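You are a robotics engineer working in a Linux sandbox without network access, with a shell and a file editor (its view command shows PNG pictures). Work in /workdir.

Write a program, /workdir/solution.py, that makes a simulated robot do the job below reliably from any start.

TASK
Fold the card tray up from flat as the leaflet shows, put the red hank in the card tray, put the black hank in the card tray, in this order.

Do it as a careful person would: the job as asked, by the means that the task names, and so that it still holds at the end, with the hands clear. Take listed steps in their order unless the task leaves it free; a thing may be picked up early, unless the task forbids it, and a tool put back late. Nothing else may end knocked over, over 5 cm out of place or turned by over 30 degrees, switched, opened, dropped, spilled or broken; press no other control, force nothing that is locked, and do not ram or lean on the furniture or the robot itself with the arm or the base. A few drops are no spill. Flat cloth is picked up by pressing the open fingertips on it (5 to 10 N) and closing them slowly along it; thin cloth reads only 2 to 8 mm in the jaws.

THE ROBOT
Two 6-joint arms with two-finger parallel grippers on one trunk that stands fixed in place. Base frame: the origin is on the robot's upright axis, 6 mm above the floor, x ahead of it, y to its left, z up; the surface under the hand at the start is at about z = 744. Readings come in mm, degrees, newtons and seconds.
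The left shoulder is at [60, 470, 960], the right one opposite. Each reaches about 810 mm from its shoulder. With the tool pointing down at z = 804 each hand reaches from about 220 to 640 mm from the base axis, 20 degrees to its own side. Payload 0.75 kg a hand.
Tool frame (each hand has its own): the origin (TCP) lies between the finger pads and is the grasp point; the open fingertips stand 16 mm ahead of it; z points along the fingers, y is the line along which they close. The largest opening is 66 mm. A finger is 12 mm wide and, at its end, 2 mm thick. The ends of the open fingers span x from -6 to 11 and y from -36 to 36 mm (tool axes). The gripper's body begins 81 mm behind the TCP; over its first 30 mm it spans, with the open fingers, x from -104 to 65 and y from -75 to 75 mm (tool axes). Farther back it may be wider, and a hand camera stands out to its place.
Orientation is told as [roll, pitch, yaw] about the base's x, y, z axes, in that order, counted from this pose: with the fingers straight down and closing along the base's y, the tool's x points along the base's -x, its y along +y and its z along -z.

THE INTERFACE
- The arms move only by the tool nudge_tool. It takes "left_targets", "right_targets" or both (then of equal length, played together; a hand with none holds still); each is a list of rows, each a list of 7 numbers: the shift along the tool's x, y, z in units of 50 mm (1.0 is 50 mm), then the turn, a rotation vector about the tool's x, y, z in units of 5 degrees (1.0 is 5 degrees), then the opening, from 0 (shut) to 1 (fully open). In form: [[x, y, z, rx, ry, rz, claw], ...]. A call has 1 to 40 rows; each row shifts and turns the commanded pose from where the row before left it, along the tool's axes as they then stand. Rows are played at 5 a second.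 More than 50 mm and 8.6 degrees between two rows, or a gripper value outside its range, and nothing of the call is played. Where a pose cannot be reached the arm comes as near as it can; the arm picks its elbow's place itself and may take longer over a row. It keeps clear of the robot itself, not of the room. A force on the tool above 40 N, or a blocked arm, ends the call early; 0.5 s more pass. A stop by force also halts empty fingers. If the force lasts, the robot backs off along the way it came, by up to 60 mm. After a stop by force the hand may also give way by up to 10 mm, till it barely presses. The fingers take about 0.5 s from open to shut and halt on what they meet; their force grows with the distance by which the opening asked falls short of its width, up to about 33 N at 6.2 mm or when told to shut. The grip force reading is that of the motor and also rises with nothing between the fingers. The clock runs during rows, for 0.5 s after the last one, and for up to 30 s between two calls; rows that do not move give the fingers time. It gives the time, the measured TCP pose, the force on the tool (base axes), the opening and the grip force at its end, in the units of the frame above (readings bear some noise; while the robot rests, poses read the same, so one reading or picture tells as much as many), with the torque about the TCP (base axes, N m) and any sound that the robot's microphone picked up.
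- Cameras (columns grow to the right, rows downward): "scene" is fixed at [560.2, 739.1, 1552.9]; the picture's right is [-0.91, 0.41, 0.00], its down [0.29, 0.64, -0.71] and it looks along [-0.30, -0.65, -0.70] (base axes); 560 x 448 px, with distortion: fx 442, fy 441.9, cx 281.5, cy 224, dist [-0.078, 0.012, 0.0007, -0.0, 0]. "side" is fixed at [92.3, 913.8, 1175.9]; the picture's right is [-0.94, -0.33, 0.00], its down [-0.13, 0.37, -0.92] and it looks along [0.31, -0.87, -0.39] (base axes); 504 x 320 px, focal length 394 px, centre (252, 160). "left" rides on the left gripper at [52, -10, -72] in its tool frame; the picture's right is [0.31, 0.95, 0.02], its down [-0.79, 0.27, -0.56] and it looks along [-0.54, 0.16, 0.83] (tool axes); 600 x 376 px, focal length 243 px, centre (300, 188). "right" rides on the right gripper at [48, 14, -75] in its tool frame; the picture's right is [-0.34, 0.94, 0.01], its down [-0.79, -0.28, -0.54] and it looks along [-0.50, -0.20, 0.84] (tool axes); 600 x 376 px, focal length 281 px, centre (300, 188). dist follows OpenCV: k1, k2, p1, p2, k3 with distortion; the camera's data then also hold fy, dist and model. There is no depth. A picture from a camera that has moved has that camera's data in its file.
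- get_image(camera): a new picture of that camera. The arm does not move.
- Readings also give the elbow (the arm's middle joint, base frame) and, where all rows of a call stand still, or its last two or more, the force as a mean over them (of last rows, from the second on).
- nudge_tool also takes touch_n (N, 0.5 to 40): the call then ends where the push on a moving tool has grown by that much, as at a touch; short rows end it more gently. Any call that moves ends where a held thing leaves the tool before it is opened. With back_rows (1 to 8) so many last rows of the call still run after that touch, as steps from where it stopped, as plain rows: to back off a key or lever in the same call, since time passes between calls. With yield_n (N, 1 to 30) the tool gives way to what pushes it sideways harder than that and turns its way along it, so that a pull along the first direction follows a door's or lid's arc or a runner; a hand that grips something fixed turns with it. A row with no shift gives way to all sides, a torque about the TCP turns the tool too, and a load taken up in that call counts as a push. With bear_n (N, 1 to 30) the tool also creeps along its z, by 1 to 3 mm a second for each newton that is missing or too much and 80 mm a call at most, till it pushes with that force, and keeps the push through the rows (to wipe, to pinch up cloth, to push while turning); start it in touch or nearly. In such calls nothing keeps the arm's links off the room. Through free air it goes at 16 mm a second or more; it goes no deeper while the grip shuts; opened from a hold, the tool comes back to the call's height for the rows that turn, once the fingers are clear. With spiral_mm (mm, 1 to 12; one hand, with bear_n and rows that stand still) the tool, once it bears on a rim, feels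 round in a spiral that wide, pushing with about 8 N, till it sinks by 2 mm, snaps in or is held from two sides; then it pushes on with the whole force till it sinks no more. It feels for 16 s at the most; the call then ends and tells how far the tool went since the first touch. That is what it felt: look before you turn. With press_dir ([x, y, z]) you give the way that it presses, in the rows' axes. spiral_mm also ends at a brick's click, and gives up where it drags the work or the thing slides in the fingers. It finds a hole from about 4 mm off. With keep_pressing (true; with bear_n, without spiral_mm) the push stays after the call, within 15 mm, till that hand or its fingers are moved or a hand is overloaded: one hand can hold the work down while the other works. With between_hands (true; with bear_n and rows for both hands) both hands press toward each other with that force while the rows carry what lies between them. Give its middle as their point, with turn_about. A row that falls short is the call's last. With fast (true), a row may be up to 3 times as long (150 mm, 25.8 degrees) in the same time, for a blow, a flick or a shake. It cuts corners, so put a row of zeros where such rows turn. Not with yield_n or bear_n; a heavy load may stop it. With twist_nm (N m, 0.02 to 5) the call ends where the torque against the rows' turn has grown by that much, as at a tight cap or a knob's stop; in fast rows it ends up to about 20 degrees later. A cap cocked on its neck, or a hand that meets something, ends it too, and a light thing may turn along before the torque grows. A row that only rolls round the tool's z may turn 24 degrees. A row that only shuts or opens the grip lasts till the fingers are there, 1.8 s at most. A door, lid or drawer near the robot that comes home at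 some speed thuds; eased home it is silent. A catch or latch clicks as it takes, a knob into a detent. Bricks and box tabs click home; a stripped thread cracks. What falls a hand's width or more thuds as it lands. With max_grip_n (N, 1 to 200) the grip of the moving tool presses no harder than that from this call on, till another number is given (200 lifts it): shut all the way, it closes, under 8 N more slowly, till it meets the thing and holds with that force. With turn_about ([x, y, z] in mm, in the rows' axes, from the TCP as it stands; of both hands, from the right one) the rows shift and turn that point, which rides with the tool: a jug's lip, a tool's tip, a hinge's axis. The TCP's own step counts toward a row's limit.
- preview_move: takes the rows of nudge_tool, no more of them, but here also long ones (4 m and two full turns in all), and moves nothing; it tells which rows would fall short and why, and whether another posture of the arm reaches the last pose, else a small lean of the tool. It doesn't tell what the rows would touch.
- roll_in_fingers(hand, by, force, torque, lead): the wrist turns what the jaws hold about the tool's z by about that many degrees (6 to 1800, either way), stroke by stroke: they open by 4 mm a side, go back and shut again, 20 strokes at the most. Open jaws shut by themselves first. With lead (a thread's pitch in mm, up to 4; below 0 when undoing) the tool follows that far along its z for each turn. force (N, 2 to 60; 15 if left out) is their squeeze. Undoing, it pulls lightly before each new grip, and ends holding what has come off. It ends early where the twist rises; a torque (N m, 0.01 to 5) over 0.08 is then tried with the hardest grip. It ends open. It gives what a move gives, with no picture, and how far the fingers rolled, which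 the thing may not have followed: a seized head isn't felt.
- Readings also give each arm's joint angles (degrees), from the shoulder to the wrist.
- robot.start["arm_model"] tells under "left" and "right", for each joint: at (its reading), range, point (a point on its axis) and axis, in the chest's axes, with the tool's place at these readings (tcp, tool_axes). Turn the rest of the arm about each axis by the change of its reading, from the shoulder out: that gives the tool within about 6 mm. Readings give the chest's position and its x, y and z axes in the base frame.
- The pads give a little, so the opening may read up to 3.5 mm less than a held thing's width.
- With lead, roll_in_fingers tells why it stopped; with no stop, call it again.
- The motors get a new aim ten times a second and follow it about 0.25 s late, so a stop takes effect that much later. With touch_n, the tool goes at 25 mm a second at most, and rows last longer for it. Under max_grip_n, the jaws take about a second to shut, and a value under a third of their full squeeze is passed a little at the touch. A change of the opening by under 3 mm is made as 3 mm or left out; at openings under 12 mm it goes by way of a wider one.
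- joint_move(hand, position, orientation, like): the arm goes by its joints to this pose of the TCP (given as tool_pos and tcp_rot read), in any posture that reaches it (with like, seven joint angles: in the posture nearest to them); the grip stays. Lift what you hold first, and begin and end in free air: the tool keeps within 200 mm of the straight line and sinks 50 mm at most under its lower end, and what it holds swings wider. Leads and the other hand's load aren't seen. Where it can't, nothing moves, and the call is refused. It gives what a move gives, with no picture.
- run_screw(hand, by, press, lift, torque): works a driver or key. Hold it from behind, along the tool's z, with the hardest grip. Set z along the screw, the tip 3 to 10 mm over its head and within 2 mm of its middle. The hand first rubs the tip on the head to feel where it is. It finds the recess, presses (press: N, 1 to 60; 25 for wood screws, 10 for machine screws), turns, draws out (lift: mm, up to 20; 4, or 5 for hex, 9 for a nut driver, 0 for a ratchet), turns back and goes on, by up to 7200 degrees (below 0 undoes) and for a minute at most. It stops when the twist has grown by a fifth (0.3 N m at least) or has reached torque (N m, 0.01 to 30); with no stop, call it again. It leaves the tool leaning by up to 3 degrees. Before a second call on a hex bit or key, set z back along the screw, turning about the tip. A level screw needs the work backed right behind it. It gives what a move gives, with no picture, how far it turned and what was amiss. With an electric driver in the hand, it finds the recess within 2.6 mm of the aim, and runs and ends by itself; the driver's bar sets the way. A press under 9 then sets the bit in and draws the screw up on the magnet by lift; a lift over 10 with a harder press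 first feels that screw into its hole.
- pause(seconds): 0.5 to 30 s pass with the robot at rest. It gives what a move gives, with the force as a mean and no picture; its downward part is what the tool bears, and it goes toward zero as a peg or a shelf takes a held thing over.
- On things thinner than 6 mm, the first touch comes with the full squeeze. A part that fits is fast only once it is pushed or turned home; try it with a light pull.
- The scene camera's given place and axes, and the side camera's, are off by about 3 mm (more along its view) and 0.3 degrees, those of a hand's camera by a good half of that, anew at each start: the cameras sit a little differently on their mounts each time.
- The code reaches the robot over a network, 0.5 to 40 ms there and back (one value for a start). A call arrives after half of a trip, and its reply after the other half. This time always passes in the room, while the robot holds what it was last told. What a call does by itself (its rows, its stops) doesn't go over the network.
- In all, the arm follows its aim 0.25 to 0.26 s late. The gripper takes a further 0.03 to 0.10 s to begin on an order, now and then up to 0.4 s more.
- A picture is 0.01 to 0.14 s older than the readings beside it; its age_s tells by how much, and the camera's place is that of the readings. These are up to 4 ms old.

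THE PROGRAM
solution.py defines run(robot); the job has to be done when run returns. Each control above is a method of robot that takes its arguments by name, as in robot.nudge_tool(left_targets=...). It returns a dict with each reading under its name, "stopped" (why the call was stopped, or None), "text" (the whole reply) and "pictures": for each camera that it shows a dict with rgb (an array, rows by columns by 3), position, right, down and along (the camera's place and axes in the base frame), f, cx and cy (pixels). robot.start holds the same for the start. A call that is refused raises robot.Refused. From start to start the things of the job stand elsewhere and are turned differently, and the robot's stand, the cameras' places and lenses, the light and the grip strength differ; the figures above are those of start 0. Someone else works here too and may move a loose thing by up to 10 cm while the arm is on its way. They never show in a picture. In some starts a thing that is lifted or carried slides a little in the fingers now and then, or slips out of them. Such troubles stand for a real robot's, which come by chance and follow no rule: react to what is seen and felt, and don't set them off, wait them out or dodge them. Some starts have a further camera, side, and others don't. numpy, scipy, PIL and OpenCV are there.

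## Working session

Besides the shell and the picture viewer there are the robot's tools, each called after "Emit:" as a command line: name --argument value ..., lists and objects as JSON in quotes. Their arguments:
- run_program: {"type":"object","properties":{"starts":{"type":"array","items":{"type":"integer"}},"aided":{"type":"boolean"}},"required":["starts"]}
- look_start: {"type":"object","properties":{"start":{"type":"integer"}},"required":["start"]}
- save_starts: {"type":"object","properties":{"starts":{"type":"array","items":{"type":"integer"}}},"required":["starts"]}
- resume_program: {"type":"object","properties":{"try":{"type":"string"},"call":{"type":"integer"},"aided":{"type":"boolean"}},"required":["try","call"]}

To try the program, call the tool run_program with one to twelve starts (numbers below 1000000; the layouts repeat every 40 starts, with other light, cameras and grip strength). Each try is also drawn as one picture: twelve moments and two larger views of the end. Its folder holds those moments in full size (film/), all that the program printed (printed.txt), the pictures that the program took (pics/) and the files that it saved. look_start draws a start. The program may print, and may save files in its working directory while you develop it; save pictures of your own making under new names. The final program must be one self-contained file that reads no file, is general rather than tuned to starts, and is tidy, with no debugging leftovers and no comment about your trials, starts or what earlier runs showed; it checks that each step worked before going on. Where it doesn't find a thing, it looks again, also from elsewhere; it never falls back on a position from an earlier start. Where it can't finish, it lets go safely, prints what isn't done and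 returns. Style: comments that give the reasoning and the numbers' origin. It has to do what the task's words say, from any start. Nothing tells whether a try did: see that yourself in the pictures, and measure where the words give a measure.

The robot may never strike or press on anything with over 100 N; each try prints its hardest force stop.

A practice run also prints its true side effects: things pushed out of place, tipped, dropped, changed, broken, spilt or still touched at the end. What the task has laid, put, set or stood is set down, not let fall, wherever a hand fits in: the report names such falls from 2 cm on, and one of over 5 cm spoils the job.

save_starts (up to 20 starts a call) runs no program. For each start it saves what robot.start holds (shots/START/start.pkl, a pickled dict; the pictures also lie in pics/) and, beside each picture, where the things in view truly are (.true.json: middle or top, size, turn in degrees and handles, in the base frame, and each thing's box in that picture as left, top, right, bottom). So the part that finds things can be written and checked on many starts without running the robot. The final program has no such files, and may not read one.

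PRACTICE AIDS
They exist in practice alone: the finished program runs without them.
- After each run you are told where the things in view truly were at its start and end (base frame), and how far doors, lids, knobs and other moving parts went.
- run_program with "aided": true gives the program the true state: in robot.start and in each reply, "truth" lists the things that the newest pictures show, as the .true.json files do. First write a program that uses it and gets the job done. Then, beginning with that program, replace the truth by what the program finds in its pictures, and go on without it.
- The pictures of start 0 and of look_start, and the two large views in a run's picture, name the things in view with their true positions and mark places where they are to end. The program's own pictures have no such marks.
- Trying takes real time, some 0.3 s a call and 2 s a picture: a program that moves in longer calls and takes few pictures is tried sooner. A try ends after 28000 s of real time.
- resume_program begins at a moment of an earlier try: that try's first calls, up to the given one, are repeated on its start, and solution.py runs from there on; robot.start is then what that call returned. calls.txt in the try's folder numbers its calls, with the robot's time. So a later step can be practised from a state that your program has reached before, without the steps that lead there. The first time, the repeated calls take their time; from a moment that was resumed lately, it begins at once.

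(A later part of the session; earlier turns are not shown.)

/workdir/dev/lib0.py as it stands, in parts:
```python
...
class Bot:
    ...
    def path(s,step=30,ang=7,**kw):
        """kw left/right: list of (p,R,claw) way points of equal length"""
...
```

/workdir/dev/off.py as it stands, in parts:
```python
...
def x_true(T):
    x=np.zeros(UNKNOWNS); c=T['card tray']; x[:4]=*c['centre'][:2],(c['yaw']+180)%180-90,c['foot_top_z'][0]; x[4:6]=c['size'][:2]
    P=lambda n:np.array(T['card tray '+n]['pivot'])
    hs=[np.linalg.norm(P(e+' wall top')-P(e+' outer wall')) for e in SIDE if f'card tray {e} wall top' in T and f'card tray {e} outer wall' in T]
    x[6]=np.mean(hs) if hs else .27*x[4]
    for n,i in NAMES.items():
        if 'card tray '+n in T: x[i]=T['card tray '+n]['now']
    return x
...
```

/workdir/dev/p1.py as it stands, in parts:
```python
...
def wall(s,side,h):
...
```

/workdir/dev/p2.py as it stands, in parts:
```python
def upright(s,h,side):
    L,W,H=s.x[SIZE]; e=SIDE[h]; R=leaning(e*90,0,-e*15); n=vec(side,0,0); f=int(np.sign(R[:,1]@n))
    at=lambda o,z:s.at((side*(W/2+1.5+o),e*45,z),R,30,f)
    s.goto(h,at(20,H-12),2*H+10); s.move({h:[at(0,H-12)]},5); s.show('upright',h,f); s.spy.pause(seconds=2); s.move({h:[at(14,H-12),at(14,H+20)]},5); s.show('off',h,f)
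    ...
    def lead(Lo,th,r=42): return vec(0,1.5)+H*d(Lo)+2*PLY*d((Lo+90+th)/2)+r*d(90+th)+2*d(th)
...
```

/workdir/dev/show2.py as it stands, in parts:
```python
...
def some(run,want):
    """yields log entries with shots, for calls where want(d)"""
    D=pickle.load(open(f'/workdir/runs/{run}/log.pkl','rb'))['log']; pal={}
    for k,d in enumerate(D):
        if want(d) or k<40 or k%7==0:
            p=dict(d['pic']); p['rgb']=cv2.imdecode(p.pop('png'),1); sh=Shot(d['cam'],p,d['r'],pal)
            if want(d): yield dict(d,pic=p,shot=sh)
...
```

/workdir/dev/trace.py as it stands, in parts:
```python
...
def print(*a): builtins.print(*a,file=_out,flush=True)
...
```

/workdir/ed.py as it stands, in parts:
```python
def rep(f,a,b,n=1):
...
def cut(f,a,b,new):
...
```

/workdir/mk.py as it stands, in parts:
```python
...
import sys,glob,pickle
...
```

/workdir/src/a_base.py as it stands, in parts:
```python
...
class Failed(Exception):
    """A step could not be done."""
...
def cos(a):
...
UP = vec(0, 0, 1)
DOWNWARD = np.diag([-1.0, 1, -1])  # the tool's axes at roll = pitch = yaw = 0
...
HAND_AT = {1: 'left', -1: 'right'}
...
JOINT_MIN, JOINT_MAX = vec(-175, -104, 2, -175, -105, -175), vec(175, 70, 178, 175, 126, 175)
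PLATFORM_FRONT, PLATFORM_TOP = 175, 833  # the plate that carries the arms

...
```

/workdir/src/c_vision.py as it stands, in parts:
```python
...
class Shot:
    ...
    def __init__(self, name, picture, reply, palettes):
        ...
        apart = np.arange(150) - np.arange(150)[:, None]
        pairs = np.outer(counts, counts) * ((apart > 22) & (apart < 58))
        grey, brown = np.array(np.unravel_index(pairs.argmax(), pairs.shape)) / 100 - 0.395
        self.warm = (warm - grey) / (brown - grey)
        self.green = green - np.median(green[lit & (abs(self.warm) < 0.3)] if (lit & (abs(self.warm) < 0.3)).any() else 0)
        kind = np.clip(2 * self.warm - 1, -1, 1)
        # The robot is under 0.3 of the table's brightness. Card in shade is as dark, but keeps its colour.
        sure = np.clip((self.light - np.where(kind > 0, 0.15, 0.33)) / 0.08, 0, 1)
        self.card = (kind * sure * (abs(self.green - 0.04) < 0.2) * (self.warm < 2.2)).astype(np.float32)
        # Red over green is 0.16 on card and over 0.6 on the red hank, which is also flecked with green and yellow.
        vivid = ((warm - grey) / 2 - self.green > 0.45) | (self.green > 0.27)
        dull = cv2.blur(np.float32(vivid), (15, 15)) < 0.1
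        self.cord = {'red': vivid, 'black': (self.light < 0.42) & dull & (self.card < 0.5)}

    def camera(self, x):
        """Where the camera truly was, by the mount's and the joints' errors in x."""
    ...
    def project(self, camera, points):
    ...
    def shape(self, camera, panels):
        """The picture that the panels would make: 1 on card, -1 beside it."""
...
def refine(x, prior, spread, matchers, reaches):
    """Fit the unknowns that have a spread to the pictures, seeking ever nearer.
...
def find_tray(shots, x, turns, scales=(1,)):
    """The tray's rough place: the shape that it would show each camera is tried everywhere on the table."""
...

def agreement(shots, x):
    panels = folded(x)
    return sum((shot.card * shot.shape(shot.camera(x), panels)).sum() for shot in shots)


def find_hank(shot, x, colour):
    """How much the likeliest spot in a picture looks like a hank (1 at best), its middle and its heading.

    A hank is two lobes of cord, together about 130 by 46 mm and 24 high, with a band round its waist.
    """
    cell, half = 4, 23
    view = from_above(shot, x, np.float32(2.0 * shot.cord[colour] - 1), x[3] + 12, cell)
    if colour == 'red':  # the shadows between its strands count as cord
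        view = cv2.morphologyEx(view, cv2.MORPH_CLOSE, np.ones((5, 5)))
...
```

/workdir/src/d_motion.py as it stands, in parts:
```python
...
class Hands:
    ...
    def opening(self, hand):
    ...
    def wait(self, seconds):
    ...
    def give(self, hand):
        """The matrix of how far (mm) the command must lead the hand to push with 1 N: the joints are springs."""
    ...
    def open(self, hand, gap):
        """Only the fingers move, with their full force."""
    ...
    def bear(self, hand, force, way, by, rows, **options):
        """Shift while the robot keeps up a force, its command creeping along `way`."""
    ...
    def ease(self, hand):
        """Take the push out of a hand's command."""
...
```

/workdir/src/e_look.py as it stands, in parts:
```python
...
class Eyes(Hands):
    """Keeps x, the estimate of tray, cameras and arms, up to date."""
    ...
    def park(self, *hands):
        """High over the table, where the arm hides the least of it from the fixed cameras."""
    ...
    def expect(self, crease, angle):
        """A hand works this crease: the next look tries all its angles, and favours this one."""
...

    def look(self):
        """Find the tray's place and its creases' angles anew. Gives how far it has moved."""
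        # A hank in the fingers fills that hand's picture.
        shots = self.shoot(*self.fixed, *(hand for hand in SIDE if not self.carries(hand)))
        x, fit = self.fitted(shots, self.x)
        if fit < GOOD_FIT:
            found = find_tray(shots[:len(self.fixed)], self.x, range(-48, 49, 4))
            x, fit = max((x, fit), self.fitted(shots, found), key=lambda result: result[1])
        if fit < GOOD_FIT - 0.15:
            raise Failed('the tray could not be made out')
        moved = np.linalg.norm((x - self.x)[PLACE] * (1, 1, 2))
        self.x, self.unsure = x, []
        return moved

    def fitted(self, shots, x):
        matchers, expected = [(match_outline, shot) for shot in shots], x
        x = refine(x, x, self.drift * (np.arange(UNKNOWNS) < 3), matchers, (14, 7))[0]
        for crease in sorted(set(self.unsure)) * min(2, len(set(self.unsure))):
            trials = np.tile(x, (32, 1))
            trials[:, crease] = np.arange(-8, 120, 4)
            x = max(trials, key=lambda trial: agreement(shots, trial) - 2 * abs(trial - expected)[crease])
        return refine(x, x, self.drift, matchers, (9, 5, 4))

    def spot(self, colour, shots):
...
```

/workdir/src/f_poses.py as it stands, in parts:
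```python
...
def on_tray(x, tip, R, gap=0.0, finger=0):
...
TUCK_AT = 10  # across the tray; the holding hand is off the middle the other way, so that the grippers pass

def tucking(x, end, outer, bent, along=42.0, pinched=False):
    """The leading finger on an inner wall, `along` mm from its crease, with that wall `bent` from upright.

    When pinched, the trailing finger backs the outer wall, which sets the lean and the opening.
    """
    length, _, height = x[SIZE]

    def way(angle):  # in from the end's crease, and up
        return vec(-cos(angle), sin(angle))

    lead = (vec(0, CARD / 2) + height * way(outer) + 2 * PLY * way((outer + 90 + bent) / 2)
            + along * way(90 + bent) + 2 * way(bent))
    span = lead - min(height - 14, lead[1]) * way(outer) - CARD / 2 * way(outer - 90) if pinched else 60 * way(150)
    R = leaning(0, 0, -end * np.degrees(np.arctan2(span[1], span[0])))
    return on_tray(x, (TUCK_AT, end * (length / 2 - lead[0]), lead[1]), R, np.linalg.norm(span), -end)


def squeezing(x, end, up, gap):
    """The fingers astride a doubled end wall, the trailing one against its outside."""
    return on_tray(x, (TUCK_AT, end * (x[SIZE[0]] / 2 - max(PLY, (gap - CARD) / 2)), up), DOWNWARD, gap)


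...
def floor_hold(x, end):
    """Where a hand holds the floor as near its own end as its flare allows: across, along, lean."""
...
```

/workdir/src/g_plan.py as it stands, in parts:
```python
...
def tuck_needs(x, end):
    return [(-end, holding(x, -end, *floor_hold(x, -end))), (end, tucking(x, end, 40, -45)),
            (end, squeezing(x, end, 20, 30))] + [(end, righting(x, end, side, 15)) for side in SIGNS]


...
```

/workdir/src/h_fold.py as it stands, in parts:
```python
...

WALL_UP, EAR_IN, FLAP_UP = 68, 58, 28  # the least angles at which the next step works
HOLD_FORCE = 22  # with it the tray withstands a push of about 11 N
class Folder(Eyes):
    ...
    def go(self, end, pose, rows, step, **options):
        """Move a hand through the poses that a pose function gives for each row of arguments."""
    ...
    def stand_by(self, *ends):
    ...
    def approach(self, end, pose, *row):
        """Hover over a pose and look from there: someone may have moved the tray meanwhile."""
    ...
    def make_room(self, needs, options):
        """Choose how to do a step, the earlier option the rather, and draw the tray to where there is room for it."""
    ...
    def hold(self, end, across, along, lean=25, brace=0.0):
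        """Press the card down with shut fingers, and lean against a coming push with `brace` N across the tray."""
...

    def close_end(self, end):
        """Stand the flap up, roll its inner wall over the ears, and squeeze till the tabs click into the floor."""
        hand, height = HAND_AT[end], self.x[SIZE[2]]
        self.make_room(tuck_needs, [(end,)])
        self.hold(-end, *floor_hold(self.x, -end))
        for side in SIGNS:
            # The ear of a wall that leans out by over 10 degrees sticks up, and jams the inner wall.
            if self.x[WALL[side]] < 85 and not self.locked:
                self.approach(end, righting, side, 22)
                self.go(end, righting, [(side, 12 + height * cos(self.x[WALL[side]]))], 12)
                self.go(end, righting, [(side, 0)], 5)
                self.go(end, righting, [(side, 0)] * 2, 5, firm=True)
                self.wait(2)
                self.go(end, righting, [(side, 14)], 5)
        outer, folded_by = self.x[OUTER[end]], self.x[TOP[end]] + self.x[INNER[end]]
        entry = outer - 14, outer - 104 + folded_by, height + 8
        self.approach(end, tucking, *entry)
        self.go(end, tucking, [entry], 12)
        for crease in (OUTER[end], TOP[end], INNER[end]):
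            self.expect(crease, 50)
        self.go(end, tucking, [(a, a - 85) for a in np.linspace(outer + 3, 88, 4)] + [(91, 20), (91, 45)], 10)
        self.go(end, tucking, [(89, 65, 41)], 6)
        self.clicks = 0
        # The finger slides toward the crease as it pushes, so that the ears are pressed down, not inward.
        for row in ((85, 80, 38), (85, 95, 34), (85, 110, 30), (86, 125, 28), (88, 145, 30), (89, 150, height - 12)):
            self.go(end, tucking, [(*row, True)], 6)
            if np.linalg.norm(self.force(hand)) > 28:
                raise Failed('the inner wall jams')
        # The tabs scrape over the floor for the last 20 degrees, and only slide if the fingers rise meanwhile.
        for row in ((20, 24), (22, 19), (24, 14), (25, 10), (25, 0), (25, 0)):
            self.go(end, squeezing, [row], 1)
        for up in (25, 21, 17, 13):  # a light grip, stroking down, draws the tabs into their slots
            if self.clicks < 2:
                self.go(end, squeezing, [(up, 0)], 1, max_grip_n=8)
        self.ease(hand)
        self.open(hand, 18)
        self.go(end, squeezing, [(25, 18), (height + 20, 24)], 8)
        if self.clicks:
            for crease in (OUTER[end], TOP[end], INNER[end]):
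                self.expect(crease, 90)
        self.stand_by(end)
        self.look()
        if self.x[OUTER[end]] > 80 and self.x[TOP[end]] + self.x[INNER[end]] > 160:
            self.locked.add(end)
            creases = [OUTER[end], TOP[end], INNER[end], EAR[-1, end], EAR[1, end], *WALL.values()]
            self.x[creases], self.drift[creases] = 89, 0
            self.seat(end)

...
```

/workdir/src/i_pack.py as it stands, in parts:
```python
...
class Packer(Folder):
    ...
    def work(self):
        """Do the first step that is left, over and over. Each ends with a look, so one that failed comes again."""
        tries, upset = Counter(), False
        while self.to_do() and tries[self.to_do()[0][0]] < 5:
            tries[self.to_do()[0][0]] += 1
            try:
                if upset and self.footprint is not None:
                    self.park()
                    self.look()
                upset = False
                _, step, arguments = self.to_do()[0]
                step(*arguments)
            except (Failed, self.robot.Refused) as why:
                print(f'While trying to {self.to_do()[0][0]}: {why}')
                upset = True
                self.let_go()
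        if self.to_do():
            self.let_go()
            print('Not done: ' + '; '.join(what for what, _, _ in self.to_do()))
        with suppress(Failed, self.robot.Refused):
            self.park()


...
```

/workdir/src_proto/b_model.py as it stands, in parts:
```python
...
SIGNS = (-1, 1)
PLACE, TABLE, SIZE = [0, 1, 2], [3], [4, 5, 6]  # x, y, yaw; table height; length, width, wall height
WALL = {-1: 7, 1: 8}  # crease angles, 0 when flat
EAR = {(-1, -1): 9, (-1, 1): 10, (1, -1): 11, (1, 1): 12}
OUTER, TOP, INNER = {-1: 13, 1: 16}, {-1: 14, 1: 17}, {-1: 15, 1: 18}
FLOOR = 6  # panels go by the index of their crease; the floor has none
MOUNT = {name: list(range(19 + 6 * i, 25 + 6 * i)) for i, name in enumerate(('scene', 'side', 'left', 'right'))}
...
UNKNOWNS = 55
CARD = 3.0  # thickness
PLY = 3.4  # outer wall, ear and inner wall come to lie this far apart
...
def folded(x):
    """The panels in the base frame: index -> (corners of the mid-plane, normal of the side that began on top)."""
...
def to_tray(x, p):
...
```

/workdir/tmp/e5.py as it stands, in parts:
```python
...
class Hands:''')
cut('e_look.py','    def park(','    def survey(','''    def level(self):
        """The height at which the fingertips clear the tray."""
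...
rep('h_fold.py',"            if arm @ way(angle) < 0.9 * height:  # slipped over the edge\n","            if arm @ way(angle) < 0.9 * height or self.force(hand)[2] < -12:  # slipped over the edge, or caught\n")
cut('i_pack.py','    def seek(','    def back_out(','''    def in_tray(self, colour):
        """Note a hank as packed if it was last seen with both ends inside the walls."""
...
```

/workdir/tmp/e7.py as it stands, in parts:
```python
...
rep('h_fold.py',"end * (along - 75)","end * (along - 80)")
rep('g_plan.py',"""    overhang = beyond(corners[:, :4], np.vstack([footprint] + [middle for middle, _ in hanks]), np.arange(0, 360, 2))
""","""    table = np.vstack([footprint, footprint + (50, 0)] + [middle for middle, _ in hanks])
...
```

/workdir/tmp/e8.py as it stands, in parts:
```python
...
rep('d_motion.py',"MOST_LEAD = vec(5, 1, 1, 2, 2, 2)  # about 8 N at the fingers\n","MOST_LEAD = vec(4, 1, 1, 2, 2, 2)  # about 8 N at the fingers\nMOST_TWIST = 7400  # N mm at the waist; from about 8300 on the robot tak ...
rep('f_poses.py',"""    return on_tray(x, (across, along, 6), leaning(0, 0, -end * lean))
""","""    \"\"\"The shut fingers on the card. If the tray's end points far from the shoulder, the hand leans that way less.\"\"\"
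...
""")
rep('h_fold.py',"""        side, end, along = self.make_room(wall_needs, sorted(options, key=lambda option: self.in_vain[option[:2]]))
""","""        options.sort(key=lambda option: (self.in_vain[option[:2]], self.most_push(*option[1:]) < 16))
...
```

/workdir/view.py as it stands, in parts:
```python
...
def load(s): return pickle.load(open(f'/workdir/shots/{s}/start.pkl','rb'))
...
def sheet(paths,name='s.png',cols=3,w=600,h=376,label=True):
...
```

View /workdir/tmp/s.png

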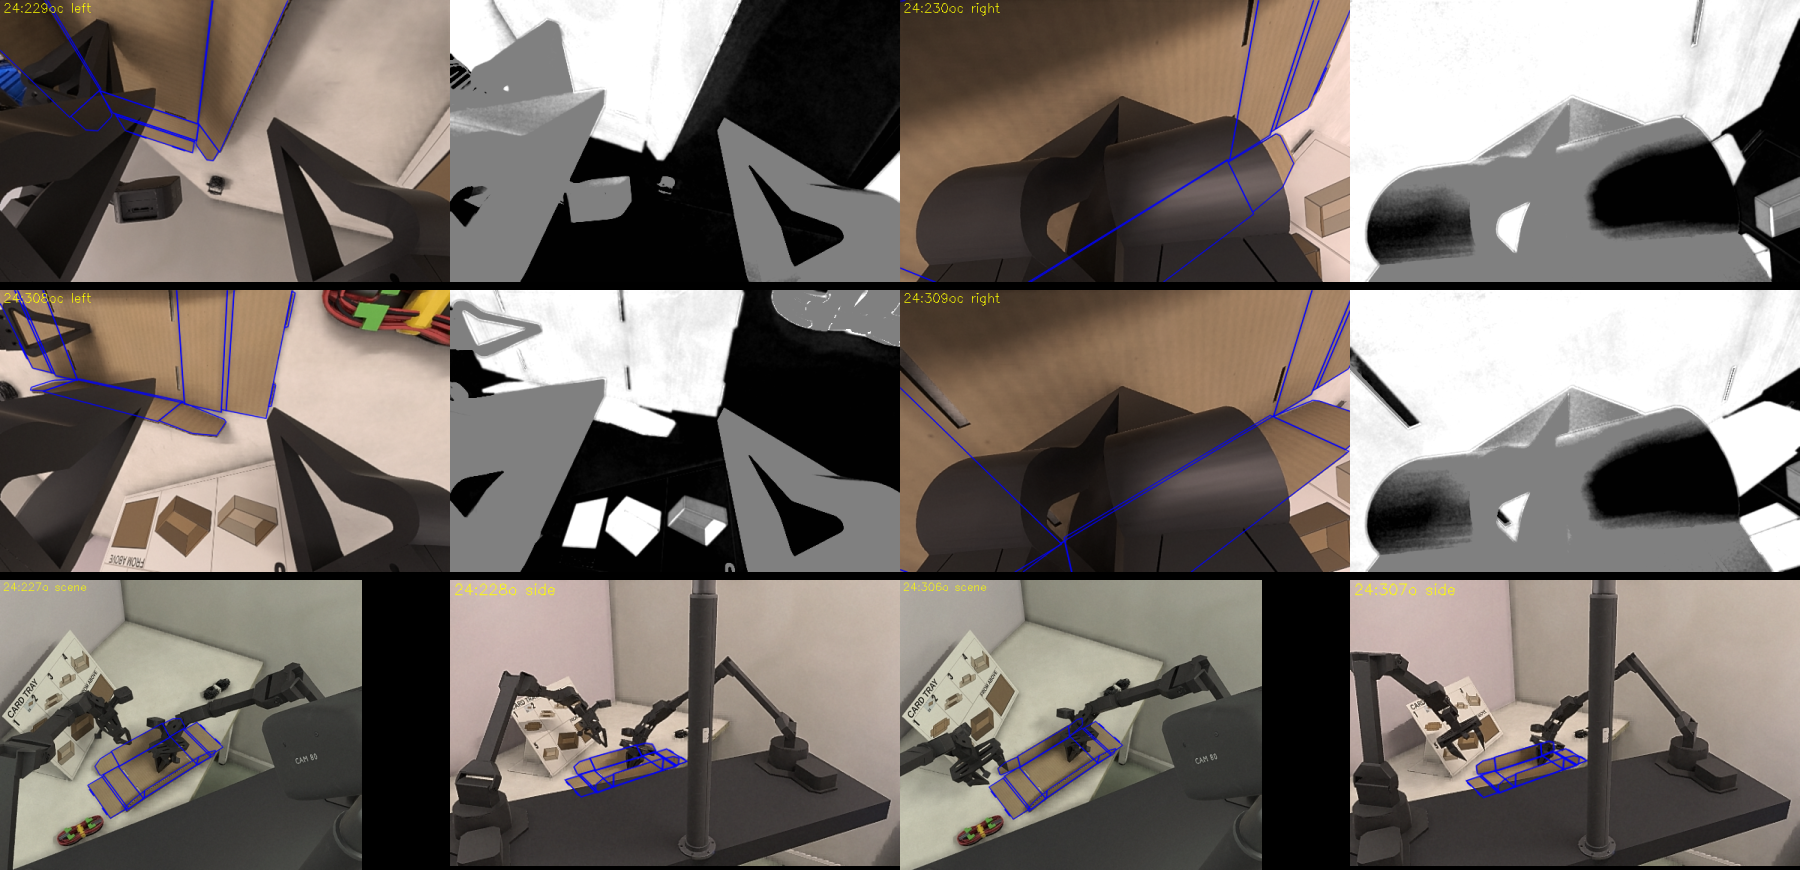

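```bash
cd /workdir && cat > tmp/fm.py <<'E'
__name__='x'
exec(open('/workdir/dev/show2.py').read())
ims=[]
for run,ns in (('053_start24',(229,230,308,309)),('053_start37',(119,)),('053_start13',(346,347,356))):
    for d in some(run,lambda d:d['n'] in ns):
        sh=d['shot']; im=d['pic']['rgb'].copy(); g=d['r'][sh.name+'_finger_gap']/2
        for s in (-1,1):
            for pts,col in (([(x,y,z) for x0,x1,t,z in ((-3.5,10,4,17),(-30,34,31,-54)) for x in (x0,x1) for y in (-1,t)],(0,255,0)),
                            ([(x,y,z) for x,z in ((-20,-36),(10,-36),(22,-46),(26,-62),(-20,-80)) for y in (-1,52)],(255,0,0))):
                P=(np.array(pts)+(0,g,0))*(1,s,1)
                uv=sh.project((sh.position,sh.axes),P@sh.tool[1].T+sh.tool[0])
                cv2.polylines(im,[cv2.convexHull(np.round(uv).astype(np.int32))],True,col,1)
        ims.append(im)
sheet(ims,cols=3,w=600,h=376)
E
python tmp/fm.py
```

```text
(no output)
```

View /workdir/tmp/s.png

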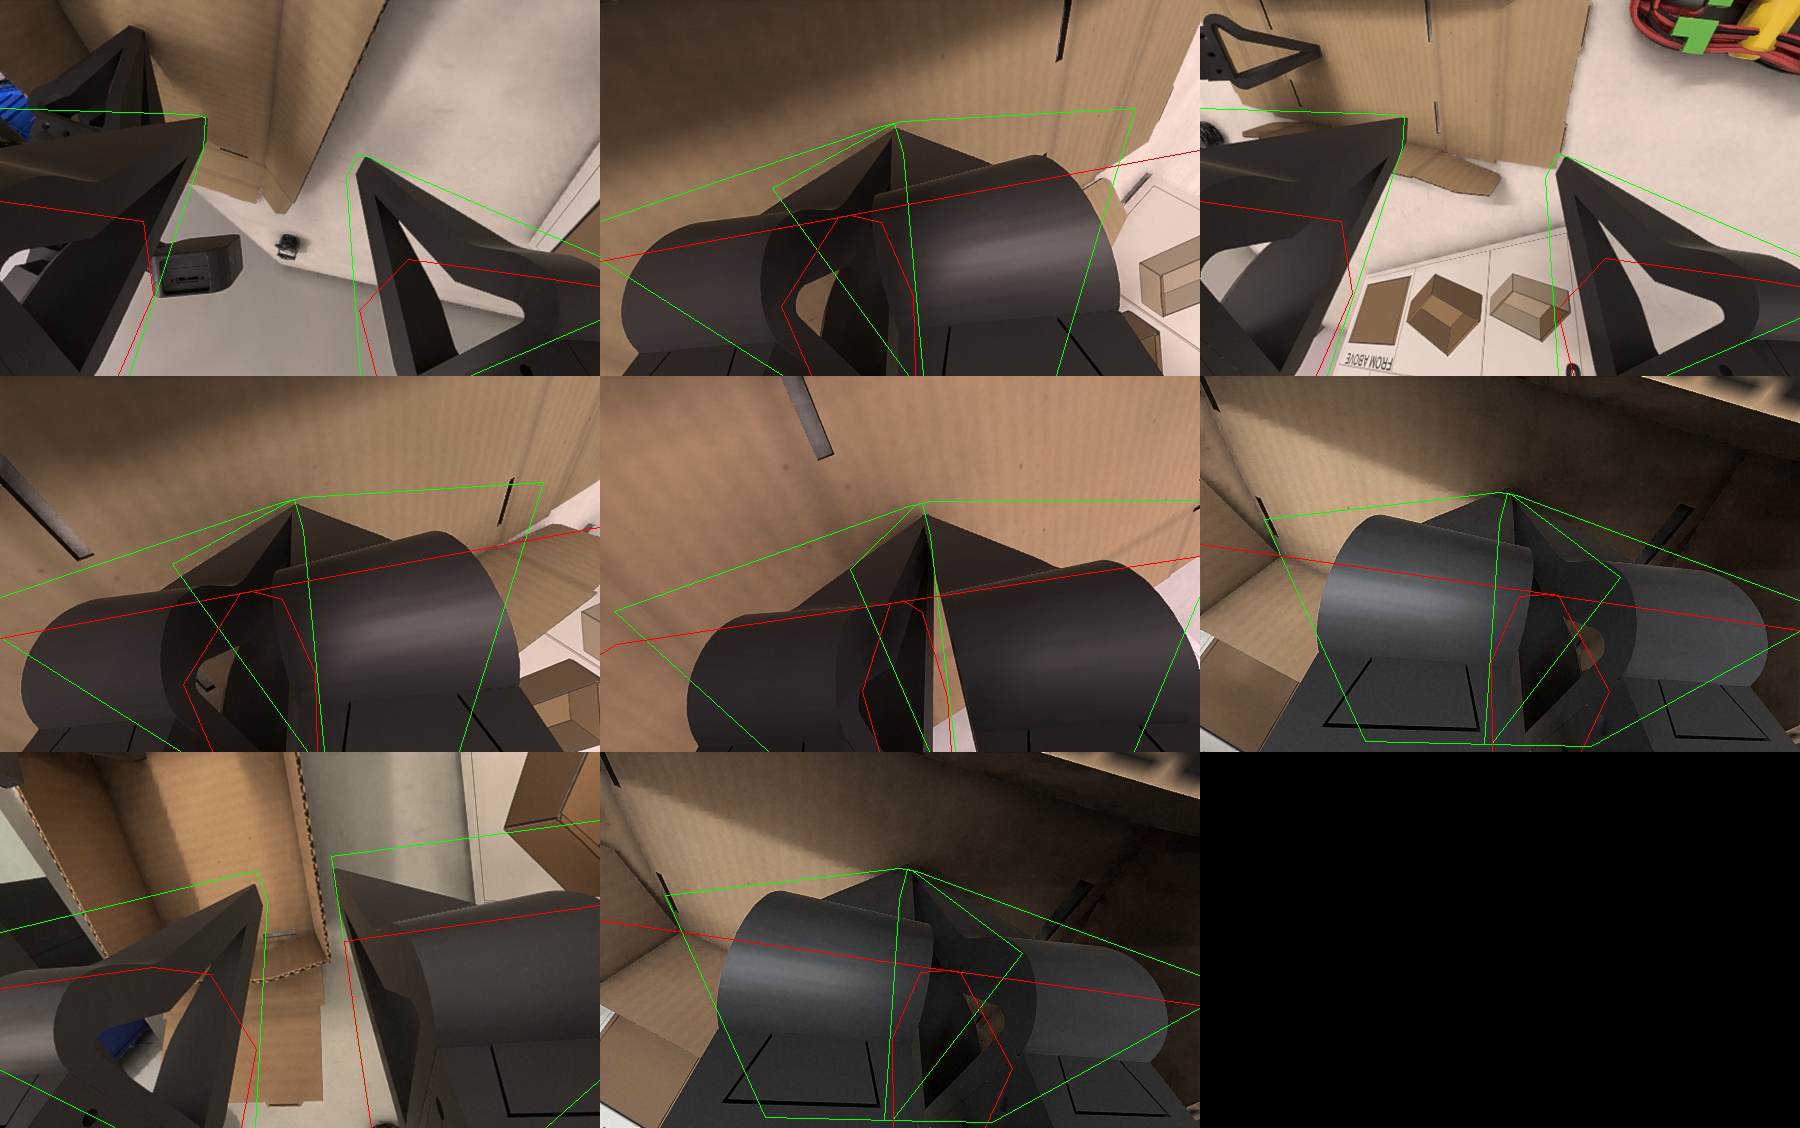

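```bash
cd /workdir && cat > tmp/e9.py <<'E'
import sys; sys.path.insert(0,'/workdir')
from ed import *
rep('src/c_vision.py',"""        self.card = (kind * sure * (abs(self.green - 0.04) < 0.2) * (self.warm < 2.2)).astype(np.float32)
""","""        self.card = (kind * sure * (abs(self.green - 0.04) < 0.2) * (self.warm < 2.2)).astype(np.float32)
        for finger in SIGNS if self.tool else ():  # a hand's own fingers gleam, and would pass for table or card
            corners = (FINGER + (0, reply[name + '_finger_gap'] / 2, 0)) * (1, finger, 1)
            uv = self.project((self.position, self.axes), corners @ self.tool[1].T + self.tool[0])
            cv2.fillConvexPoly(self.card, cv2.convexHull(np.round(uv).astype(np.int32)), 0)
""")
rep('src/a_base.py',"""PLATFORM_FRONT, PLATFORM_TOP""","""# Corners around the finger on the tool's +y side when shut (tool axes), from its camera's pictures.
FINGER = np.array([(x, y, z) for xs, thick, z in (((-3, 10), 4, 17), ((-28, 32), 31, -54), ((-28, 22), 31, -75))
                   for x in xs for y in (0, thick)])
PLATFORM_FRONT, PLATFORM_TOP""")
E
cat ed.py; python tmp/e9.py
cat > dev/relook.py <<'E'
"""python dev/relook.py RUN... : replays looks that follow a change of creases; prints errors"""
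import sys; RUNS=sys.argv[1:]; __name__='x'
exec(open('/workdir/dev/show2.py').read())
import re,os
ALL=os.environ.get('ALL')
SN={7:'F',8:'B',9:'rf',10:'lf',11:'rb',12:'lb',13:'Ro',14:'Rt',15:'Ri',16:'Lo',17:'Lt',18:'Li'}
for run in RUNS:
    looks=[int(m) for m in re.findall(r'^look (\d+)',open(f'/workdir/runs/{run}/out.txt').read(),re.M)]
    D=pickle.load(open(f'/workdir/runs/{run}/log.pkl','rb'))['log']; T={d['n']:x_true(d['T']) for d in D if d['n'] in looks}; del D
    ch={}; prev=np.zeros(UNKNOWNS)
    for n in looks:
        u=[i for i in SN if abs(T[n][i]-prev[i])>11]; prev=T[n]
        if u: ch[n]=u
    e=Eyes.__new__(Eyes); buf=[]; out=[]
    for d in some(run,lambda d:any(0<=n-d['n']<4 for n in ch)):
        buf=buf[-3:]+[d]
        if d['n'] in ch:
            n=d['n']; x=d['x'].copy(); e.unsure=ch[n]; e.drift=np.zeros(UNKNOWNS); e.drift[PLACE]=30,30,10
            for i in SN:
                if (abs(x[i])>.01 and x[i]!=89) or i in ch[n]: e.drift[i]=4
            if ALL: e.unsure=[i for i in SN if e.drift[i]]
            shots=[b['shot'] for b in buf if n-b['n']<4 and not (os.environ.get('NOSIDE') and b['cam']=='side')]
            t=time.time(); y,fit=e.fitted(shots,x); t=time.time()-t
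            out.append(f"{n}({fit:.2f}) "+','.join(f"{SN[i]}{y[i]:.0f}/{T[n][i]:.0f}"+'!'*bool(abs(y[i]-T[n][i])>7) for i in SN if i in ch[n] or abs(y[i]-T[n][i])>7))
    print(run,' '.join(out),f'{t:.1f}s',flush=True)
E
(python dev/relook.py 053_start24 053_start37 053_start13 053_start29 > tmp/a.txt 2>&1 & python dev/relook.py 053_start7 053_start16 051_start2 051_start3 > tmp/b.txt 2>&1; wait); cat tmp/a.txt tmp/b.txt
```

```text
def rep(f,a,b,n=1):
    p='/workdir/src/'+f if '/' not in f else '/workdir/'+f
    s=open(p).read(); assert s.count(a)>=1,(f,a); assert n==0 or s.count(a)==n,(f,a,s.count(a)); open(p,'w').write(s.replace(a,b))
def cut(f,a,b,new):
    p='/workdir/src/'+f if '/' not in f else '/workdir/'+f
    s=open(p).read(); i=s.index(a); j=s.index(b,i) if b else len(s); open(p,'w').write(s[:i]+new+s[j:])
053_start24 112(0.99) F19/21 132(0.98) F33/34 163(0.99) F87/84 209(0.98) B12/12 230(0.98) B35/38 309(0.99) B85/86,rb-8/-10 401(0.99) lf80/81 416(0.99) lb83/81 441(0.98) rf80/83 456(0.98) rb84/82 493(0.77) Lo47/45 529(0.97) Ro48/47 589(0.96) rf82/90!,Ro89/90,Rt52/77!,Ri52/102! 621(0.65) Ro51/90!,Rt115/91!,Ri79/88! 0.8s
053_start37 87(0.98) F32/33 119(0.99) F108/83! 0.3s
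053_start13 68(0.98) F14/15 90(0.98) F35/36 121(0.98) F83/86 177(0.95) B27/30 209(0.95) B84/83 234(0.98) lf80/82 249(0.96) lb85/81 274(0.93) rf84/82 289(0.92) rb84/81 312(0.93) Lo47/45 334(0.97) Ro47/45 384(0.97) Rt56/38!,Ri52/68! 0.8s
053_start29 94(0.96) B24/24 0.3s
053_start7 63(0.91) B14/15 82(0.96) B25/26 114(0.98) B84/85 168(0.95) F42/43 199(0.97) F87/84 237(0.98) lf80/82 252(0.97) lb84/81 277(0.95) rf80/82 292(0.97) rb81/81 315(0.98) Lo49/48 337(0.96) Ro47/46 397(0.97) Ro90/90,Rt92/80!,Ri88/99! 448(0.98) lf82/90!,Lo88/90,Lt88/80!,Li88/99! 1.1s
053_start16 90(0.95) B12/13 112(0.95) B29/30 144(0.87) B85/84 221(0.95) F29/30 253(0.97) F86/86 291(0.98) lf80/81 306(0.97) lb88/82 331(0.96) rf92/82! 346(0.98) rf92/82!,rb84/81,lb89/82! 369(0.85) rf91/82!,Lo46/44 391(0.97) rf91/83!,Ro47/45 443(0.97) Ro90/90,Rt92/80!,Ri88/99! 491(0.92) Lo91/90,Lt88/81,Li88/98! 1.1s
051_start2 85(0.93) F37/39 116(0.99) F81/85 179(0.98) B29/32 211(0.98) B85/86 236(0.98) lf104/83! 251(0.98) lf104/83!,lb84/81 276(0.98) rf80/82,lf104/83! 291(0.99) lf104/83!,rb83/81 314(0.99) lf104/83!,Lo47/46 336(0.97) lf104/83!,Ro48/47 386(0.97) rf82/90!,lf104/85!,Ro89/90,Rt84/81,Ri88/99! 437(0.99) lf104/90!,Lo89/90,Lt97/80!,Li88/99! 1.1s
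051_start3 67(0.99) F32/0!,B-1/34! 98(0.99) F84/0!,B0/84! 144(0.97) F82/13!,B11/82! 215(0.91) F80/27!,B24/80! 247(0.90) F80/84 285(0.96) lf82/-5!,rb-6/82! 323(0.99) rf-1/81!,lf86/-5!,rb-6/82!,lb83/-1! 361(0.98) lf87/-5!,rb-5/82!,lb84/83 376(0.98) rf89/81!,lf88/81! 399(0.96) rf89/81!,lf88/81!,Ro0/45!,Lo46/0! 421(0.92) rf89/81!,lf88/81!,Lo44/46 481(0.94) lb82/90!,Ro90/42!,Rt90/1!,Ri90/1!,Lo44/90!,Lt1/81!,Li-3/99! 546(0.99) Ro91/90,Rt84/80,Ri88/99!,Lt90/83! 1.1s
```

```bash
cd /workdir && cat > tmp/ag.py <<'E'
import sys; A=sys.argv[1:]; __name__='x'
exec(open('/workdir/dev/show2.py').read())
for a in A:
    run,n,i=a.split(':'); n=int(n); i=int(i)
    print(a)
    for d in some(run,lambda d:0<=n-d['n']<4):
        x=d['x'].copy(); r=[]
        for ang in range(-4,120,8):
            x[i]=ang; r.append(agreement([d['shot']],x))
        print(d['cam'],(np.array(r)-max(r)).round().astype(int).tolist())
E
python tmp/ag.py 053_start37:119:7 053_start37:126:7 051_start2:236:10 053_start16:331:9 053_start24:621:13; python -c "print(list(range(-4,120,8)))"
```

```text
053_start37:119:7
scene [-2825, -2611, -2304, -1949, -1566, -1203, -806, -442, -156, -37, -41, -31, -22, -15, -7, 0]
side [-585, -493, -405, -300, -207, -108, -45, -32, -25, -17, -5, 0, -2, -8, -13, -16]
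left [-20095, -19423, -18297, -16653, -14594, -11929, -8853, -5624, -2101, -451, -416, -361, -285, -165, -99, 0]
right [0, 0, 0, 0, 0, 0, 0, 0, 0, 0, 0, 0, 0, 0, 0, 0]
053_start37:126:7
scene [-2561, -2324, -2031, -1693, -1317, -938, -607, -326, -82, -28, -22, -11, -5, -2, -1, 0]
side [-571, -479, -388, -289, -182, -88, -40, -29, -25, -18, -5, 0, -1, -5, -9, -12]
left [-20611, -19762, -18455, -16652, -14269, -11411, -8174, -4764, -1043, -309, -217, -161, -84, -38, 0, -2]
right [-12785, -14629, -16001, -16916, -17373, -17485, -16936, -15564, -12875, -9033, -4019, 0, -7656, -14887, -15061, -15142]
051_start2:236:10
scene [-14, 0, 0, 0, 0, 0, 0, 0, 0, 0, 0, 0, 0, 0, 0, 0]
side [0, 0, 0, 0, 0, 0, 0, 0, 0, 0, 0, 0, 0, 0, 0, 0]
left [-5477, -3757, -1154, -628, -427, -315, -243, -194, -155, -124, -97, -72, -49, -25, -5, 0]
right [0, 0, 0, 0, 0, 0, 0, 0, 0, 0, 0, 0, 0, 0, 0, 0]
053_start16:331:9
scene [-161, -189, -199, -171, -134, -110, -75, -54, -35, -19, -9, -4, 0, -5, -17, -30]
side [0, 0, 0, 0, 0, 0, 0, 0, 0, 0, 0, 0, 0, 0, 0, 0]
left [0, 0, 0, 0, 0, 0, 0, 0, 0, 0, 0, 0, 0, 0, 0, 0]
right [-5933, -3883, -1218, -654, -431, -301, -217, -158, -115, -79, -46, -18, 0, -1, -24, -58]
053_start24:621:13
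scene [-2666, -2475, -2228, -1977, -2017, -1976, -1875, -1637, -1308, -957, -593, -211, 0, -43, -75, -151]
side [-697, -658, -626, -568, -491, -408, -386, -387, -328, -261, -162, -58, 0, -12, -23, -31]
left [-4, -4, -4, -4, -4, -4, -4, -4, -4, -4, -191, -19, 0, -4, -4, -4]
right [-14463, -14305, -13908, -13238, -11705, -9894, -7680, -5271, -2695, -555, -328, -67, 0, -46, -26, -12]
[-4, 4, 12, 20, 28, 36, 44, 52, 60, 68, 76, 84, 92, 100, 108, 116]
```

```bash
cd /workdir && cat > tmp/e10.py <<'E'
import sys; sys.path.insert(0,'/workdir')
from ed import *
cut('c_vision.py',"def agreement(shots, x):","def find_hank",'''def agreement(shots, x):
    """The area (square mm) where the model covers card in the pictures, less that where it covers table."""
    panels = folded(x)
    return sum((shot.card * shot.shape(shot.camera(x), panels)).sum()
               * (np.linalg.norm(to_tray(x, shot.position)) / shot.focal[0]) ** 2 for shot in shots)


''')
rep('b_model.py',"FLOOR = 6  #","CREASES = list(range(7, 19))\nFLOOR = 6  #")
rep('e_look.py',"""    def look(self):
""",'''    def doubt(self):
        """The next look tries all angles of every crease that has been worked and is not locked."""
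        self.unsure = [crease for crease in CREASES if self.drift[crease]]

    def look(self):
''')
rep('e_look.py',"""            found = find_tray(shots[:len(self.fixed)], self.x, range(-48, 49, 4))
            x, fit = max((x, fit), self.fitted(shots, found), key=lambda result: result[1])
""","""            self.doubt()
            found = find_tray(shots[:len(self.fixed)], self.x, range(-48, 49, 4))
            x, fit = max(self.fitted(shots, self.x), self.fitted(shots, found), key=lambda result: result[1])
""")
rep('e_look.py',"""            trials = np.tile(x, (32, 1))
            trials[:, crease] = np.arange(-8, 120, 4)
            x = max(trials, key=lambda trial: agreement(shots, trial) - 2 * abs(trial - expected)[crease])
        return refine(x, x, self.drift, matchers, (9, 5, 4))
""","""            trials = np.tile(x, (25, 1))
            trials[:, crease] = np.arange(-10, 87, 4)
            x = max(trials, key=lambda trial: agreement(shots, trial) - 10 * abs(trial - expected)[crease])
        x, fit = refine(x, x, self.drift, matchers, (9, 5, 4))
        x[CREASES] = np.minimum(x[CREASES], 89)  # no crease rests beyond a right angle
        return x, fit
""")
rep('f_poses.py','''def squeezing(x, end, up, gap):
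    """The fingers astride a doubled end wall, the trailing one against its outside."""
    return on_tray(x, (TUCK_AT, end * (x[SIZE[0]] / 2 - max(PLY, (gap - CARD) / 2)), up), DOWNWARD, gap)
''','''def squeezing(x, end, up, gap, off=0.0):
    """The fingers astride a doubled end wall, the trailing one against its outside."""
    return on_tray(x, (TUCK_AT, end * (x[SIZE[0]] / 2 + off - max(PLY, (gap - CARD) / 2)), up), DOWNWARD, gap)
''')
cut('h_fold.py',"    def close_end(self, end):",None,'''    def close_end(self, end):
        """Roll the flap over the ears and lock it. An end stays upright only once its tabs are in their slots."""
        height, stood = self.x[SIZE[2]], self.x[OUTER[end]] > END_SHUT
        self.make_room(tuck_needs, [(end,)])
        self.hold(-end, *floor_hold(self.x, -end))
        self.clicks = 0
        if stood:
            self.approach(end, squeezing, height + 10, 50, 8)
            self.go(end, squeezing, [(height + 10, 50, 8), (20, 46, 4)], 8)
        else:
            for side in SIGNS:
                if self.x[WALL[side]] < 83:
                    self.right_wall(end, side)
            self.roll_over(end)
        self.squeeze(end)
        self.stand_by(end)
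        self.look()
        if self.x[OUTER[end]] > END_SHUT:
            self.x[[TOP[end], INNER[end]]] = 89  # inside the tray they do not show in its outline
            self.seat(end)
            if self.clicks or stood:
                self.locked.add(end)
                creases = [OUTER[end], TOP[end], INNER[end], EAR[-1, end], EAR[1, end], *WALL.values()]
                self.x[creases], self.drift[creases] = 89, 0

    def right_wall(self, end, side):
        """Push a long wall upright. The ear of a wall that leans out sticks up, and jams the inner wall."""
        self.approach(end, righting, side, 22)
        self.go(end, righting, [(side, 12 + self.x[SIZE[2]] * cos(self.x[WALL[side]]))], 12)
        self.go(end, righting, [(side, 0)], 5)
        self.go(end, righting, [(side, 0)] * 2, 5, firm=True)
        self.wait(2)
        self.go(end, righting, [(side, 14)], 5)

    def roll_over(self, end):
        outer, curl = self.x[OUTER[end]], self.x[TOP[end]] + self.x[INNER[end]]
        curled = curl > 75  # it has been rolled over before, and has sprung open
        entry = (outer - 8, outer - 108 + curl, 42, True) if curled else (outer - 14, outer - 104 + curl, self.x[SIZE[2]] + 8)
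        self.approach(end, tucking, *entry)
        self.go(end, tucking, [entry], 12)
        for crease in (OUTER[end], TOP[end], INNER[end]):
            self.expect(crease, 50)
        self.go(end, tucking, [(a, a - 85 + curl, 42, curled) for a in np.linspace(outer + 3, 86, 4)], 10)
        # The finger slides toward the crease as it pushes, so that the ears are pressed down, not inward. Close
        # to it, the push bends the top's first crease fully, which later lets the tabs sink into their slots.
        for outer, bent, along in ((90, 20, 42), (90, 45, 42), (89, 65, 41), (85, 80, 38), (85, 95, 34), (85, 110, 28),
                                   (86, 122, 20), (87, 135, 14), (88, 150, 17)):
            if bent > curl:
                self.go(end, tucking, [(outer, bent, along, bent > 70)], 6)
            if np.linalg.norm(self.force(HAND_AT[end])) > 28:
                raise Failed('the inner wall jams')
        self.wait(3)
        self.go(end, tucking, [(88, 145, 30, True), (89, 150, self.x[SIZE[2]] - 12, True)], 6)

    def squeeze(self, end):
        hand = HAND_AT[end]
        # The tabs scrape over the floor for the last 20 degrees, and only slide if the fingers rise meanwhile.
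        for row in ((20, 24), (22, 19), (24, 14), (25, 10), (25, 0), (25, 0)):
            self.go(end, squeezing, [row], 1)
        for up in (25, 21, 17, 13, 9):  # a light grip, stroking down, draws the tabs into their slots
            if self.clicks < 2:
                self.go(end, squeezing, [(up, 0)], 1, max_grip_n=8)
        if self.opening(hand) < 3 * PLY:
            self.expect(OUTER[end], 88)
        self.ease(hand)
        self.open(hand, 18)
        self.go(end, squeezing, [(25, 18, 2), (self.x[SIZE[2]] + 20, 24, 4)], 8)

    def seat(self, end):
        """Press on a closed end, so that its tabs go fully into their slots; harder if they have not clicked."""
        hand = HAND_AT[end]
        self.stand_by(-end)
        self.approach(end, seating, 12)
        self.go(end, seating, [(12,), (5,)], 6)
        for force in (12, 18, 25):
            self.bear(hand, -force * UP, self.give(hand) @ -UP, 0 * UP, 14)
            if self.clicks >= 2:
                break
        self.stand_by(end)
''')
rep('h_fold.py',"WALL_UP, EAR_IN, FLAP_UP = 68, 58, 28  #","WALL_UP, EAR_IN, FLAP_UP, END_SHUT = 68, 58, 28, 76  #")
E
python tmp/e10.py && sed -n '/def roll_over/,/def squeeze/p' src/h_fold.py | head -8
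```

```text
    def roll_over(self, end):
        outer, curl = self.x[OUTER[end]], self.x[TOP[end]] + self.x[INNER[end]]
        curled = curl > 75  # it has been rolled over before, and has sprung open
        entry = (outer - 8, outer - 108 + curl, 42, True) if curled else (outer - 14, outer - 104 + curl, self.x[SIZE[2]] + 8)
        self.approach(end, tucking, *entry)
        self.go(end, tucking, [entry], 12)
        for crease in (OUTER[end], TOP[end], INNER[end]):
            self.expect(crease, 50)
```

```bash
cd /workdir && cat > tmp/e11.py <<'E'
import sys; sys.path.insert(0,'/workdir')
from ed import *
rep('f_poses.py',"def tucking(x, end, outer, bent, along=42.0, pinched=False):","def tucking(x, end, outer, bent, along=42.0, pinched=False, off=0.0):")
rep('f_poses.py',"end * (length / 2 - lead[0]), lead[1])","end * (length / 2 + off - lead[0]), lead[1])")
rep('h_fold.py',"""        entry = (outer - 8, outer - 108 + curl, 42, True) if curled else (outer - 14, outer - 104 + curl, self.x[SIZE[2]] + 8)
""","""        entry = outer, outer - 98 + curl, 42, curled, 34
""")
rep('g_plan.py',"(end, tucking(x, end, 40, -45)),","(end, tucking(x, end, 45, -50, off=34)),")
rep('i_pack.py',"""                    self.park()
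                    self.look()
""","""                    self.park()
                    self.doubt()
                    self.look()
""")
E
python tmp/e11.py && (python dev/relook.py 053_start24 053_start37 053_start13 053_start29 > tmp/a.txt 2>&1 & NOSIDE=1 ALL=1 python dev/relook.py 053_start7 053_start16 051_start2 053_start24 > tmp/b.txt 2>&1; wait); cat tmp/a.txt tmp/b.txt; python mk.py
```

```text
053_start24 112(0.99) F19/21 132(0.98) F33/34 163(0.99) F85/84 209(0.98) B11/12 230(0.98) B35/38 309(0.99) B85/86,rb-10/-10 401(0.99) lf82/81 416(0.99) lb82/81 441(0.98) rf82/83 456(0.98) rb83/82 493(0.78) Lo47/45 529(0.97) Ro48/47 589(0.96) rf82/90!,Ro89/90,Rt54/77!,Ri50/102! 621(0.69) Ro53/90!,Rt87/91,Ri58/88!,Lo51/43! 0.7s
053_start37 87(0.98) F32/33 119(0.99) F86/83 0.2s
053_start13 68(0.98) F14/15 90(0.98) F35/36 121(0.98) F83/86 177(0.95) B27/30 209(0.95) B84/83 234(0.98) lf82/82 249(0.96) lb84/81 274(0.92) rf82/82 289(0.92) rb85/81 312(0.93) Lo47/45 334(0.97) Ro47/45 384(0.97) Rt58/38!,Ri50/68! 0.7s
053_start29 94(0.96) B24/24 0.2s
053_start7 63(0.85) B13/15 82(0.93) B24/26 114(0.97) B84/85 168(0.91) F42/43 199(0.97) F86/84 237(0.97) lf82/82 252(0.97) lb83/81 277(0.95) rf82/82 292(0.93) F74/81!,rb82/81 315(0.96) Lo49/48 337(0.91) Ro47/46 397(0.94) Ro89/90,Rt86/80,Ri86/99! 448(0.97) Lo86/90,Lt86/80,Li86/99! 1.2s
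053_start16 90(0.93) B12/13 112(0.92) B28/30 144(0.83) B85/84 221(0.93) F29/30 253(0.96) F86/86 291(0.96) lf82/81 306(0.97) lb86/82 331(0.93) rf82/82 346(0.98) rb83/81 369(0.79) Lo46/44 391(0.96) Ro47/45 443(0.98) Ro89/90,Rt86/80,Ri86/99! 491(0.92) Lo88/90,Lt86/81,Li86/98! 1.1s
051_start2 85(0.96) F37/39 116(0.97) F78/85! 179(0.96) B28/32 211(0.97) B86/86 236(0.97) lf82/83 251(0.94) lb82/81 276(0.98) rf82/82 291(0.98) rb83/81 314(0.97) Lo47/46 336(0.95) Ro48/47 386(0.96) rf82/90!,Ro88/90,Rt86/81,Ri86/99! 437(0.97) Lo87/90,Lt86/80,Li86/99! 1.1s
053_start24 112(0.98) F19/21 132(0.98) F33/34 163(0.98) F86/84 209(0.98) B12/12 230(0.98) B35/38 309(0.98) B85/86,rb-6/-10 401(0.98) lf82/81 416(0.98) lb83/81 441(0.98) rf82/83 456(0.97) rb83/82 493(0.98) Lo47/45 529(0.98) Ro48/47 589(0.98) Ro89/90,Rt50/77!,Ri50/102! 621(0.98) rf83/90!,Rt51/91!,Ri51/88! 2.1s
```

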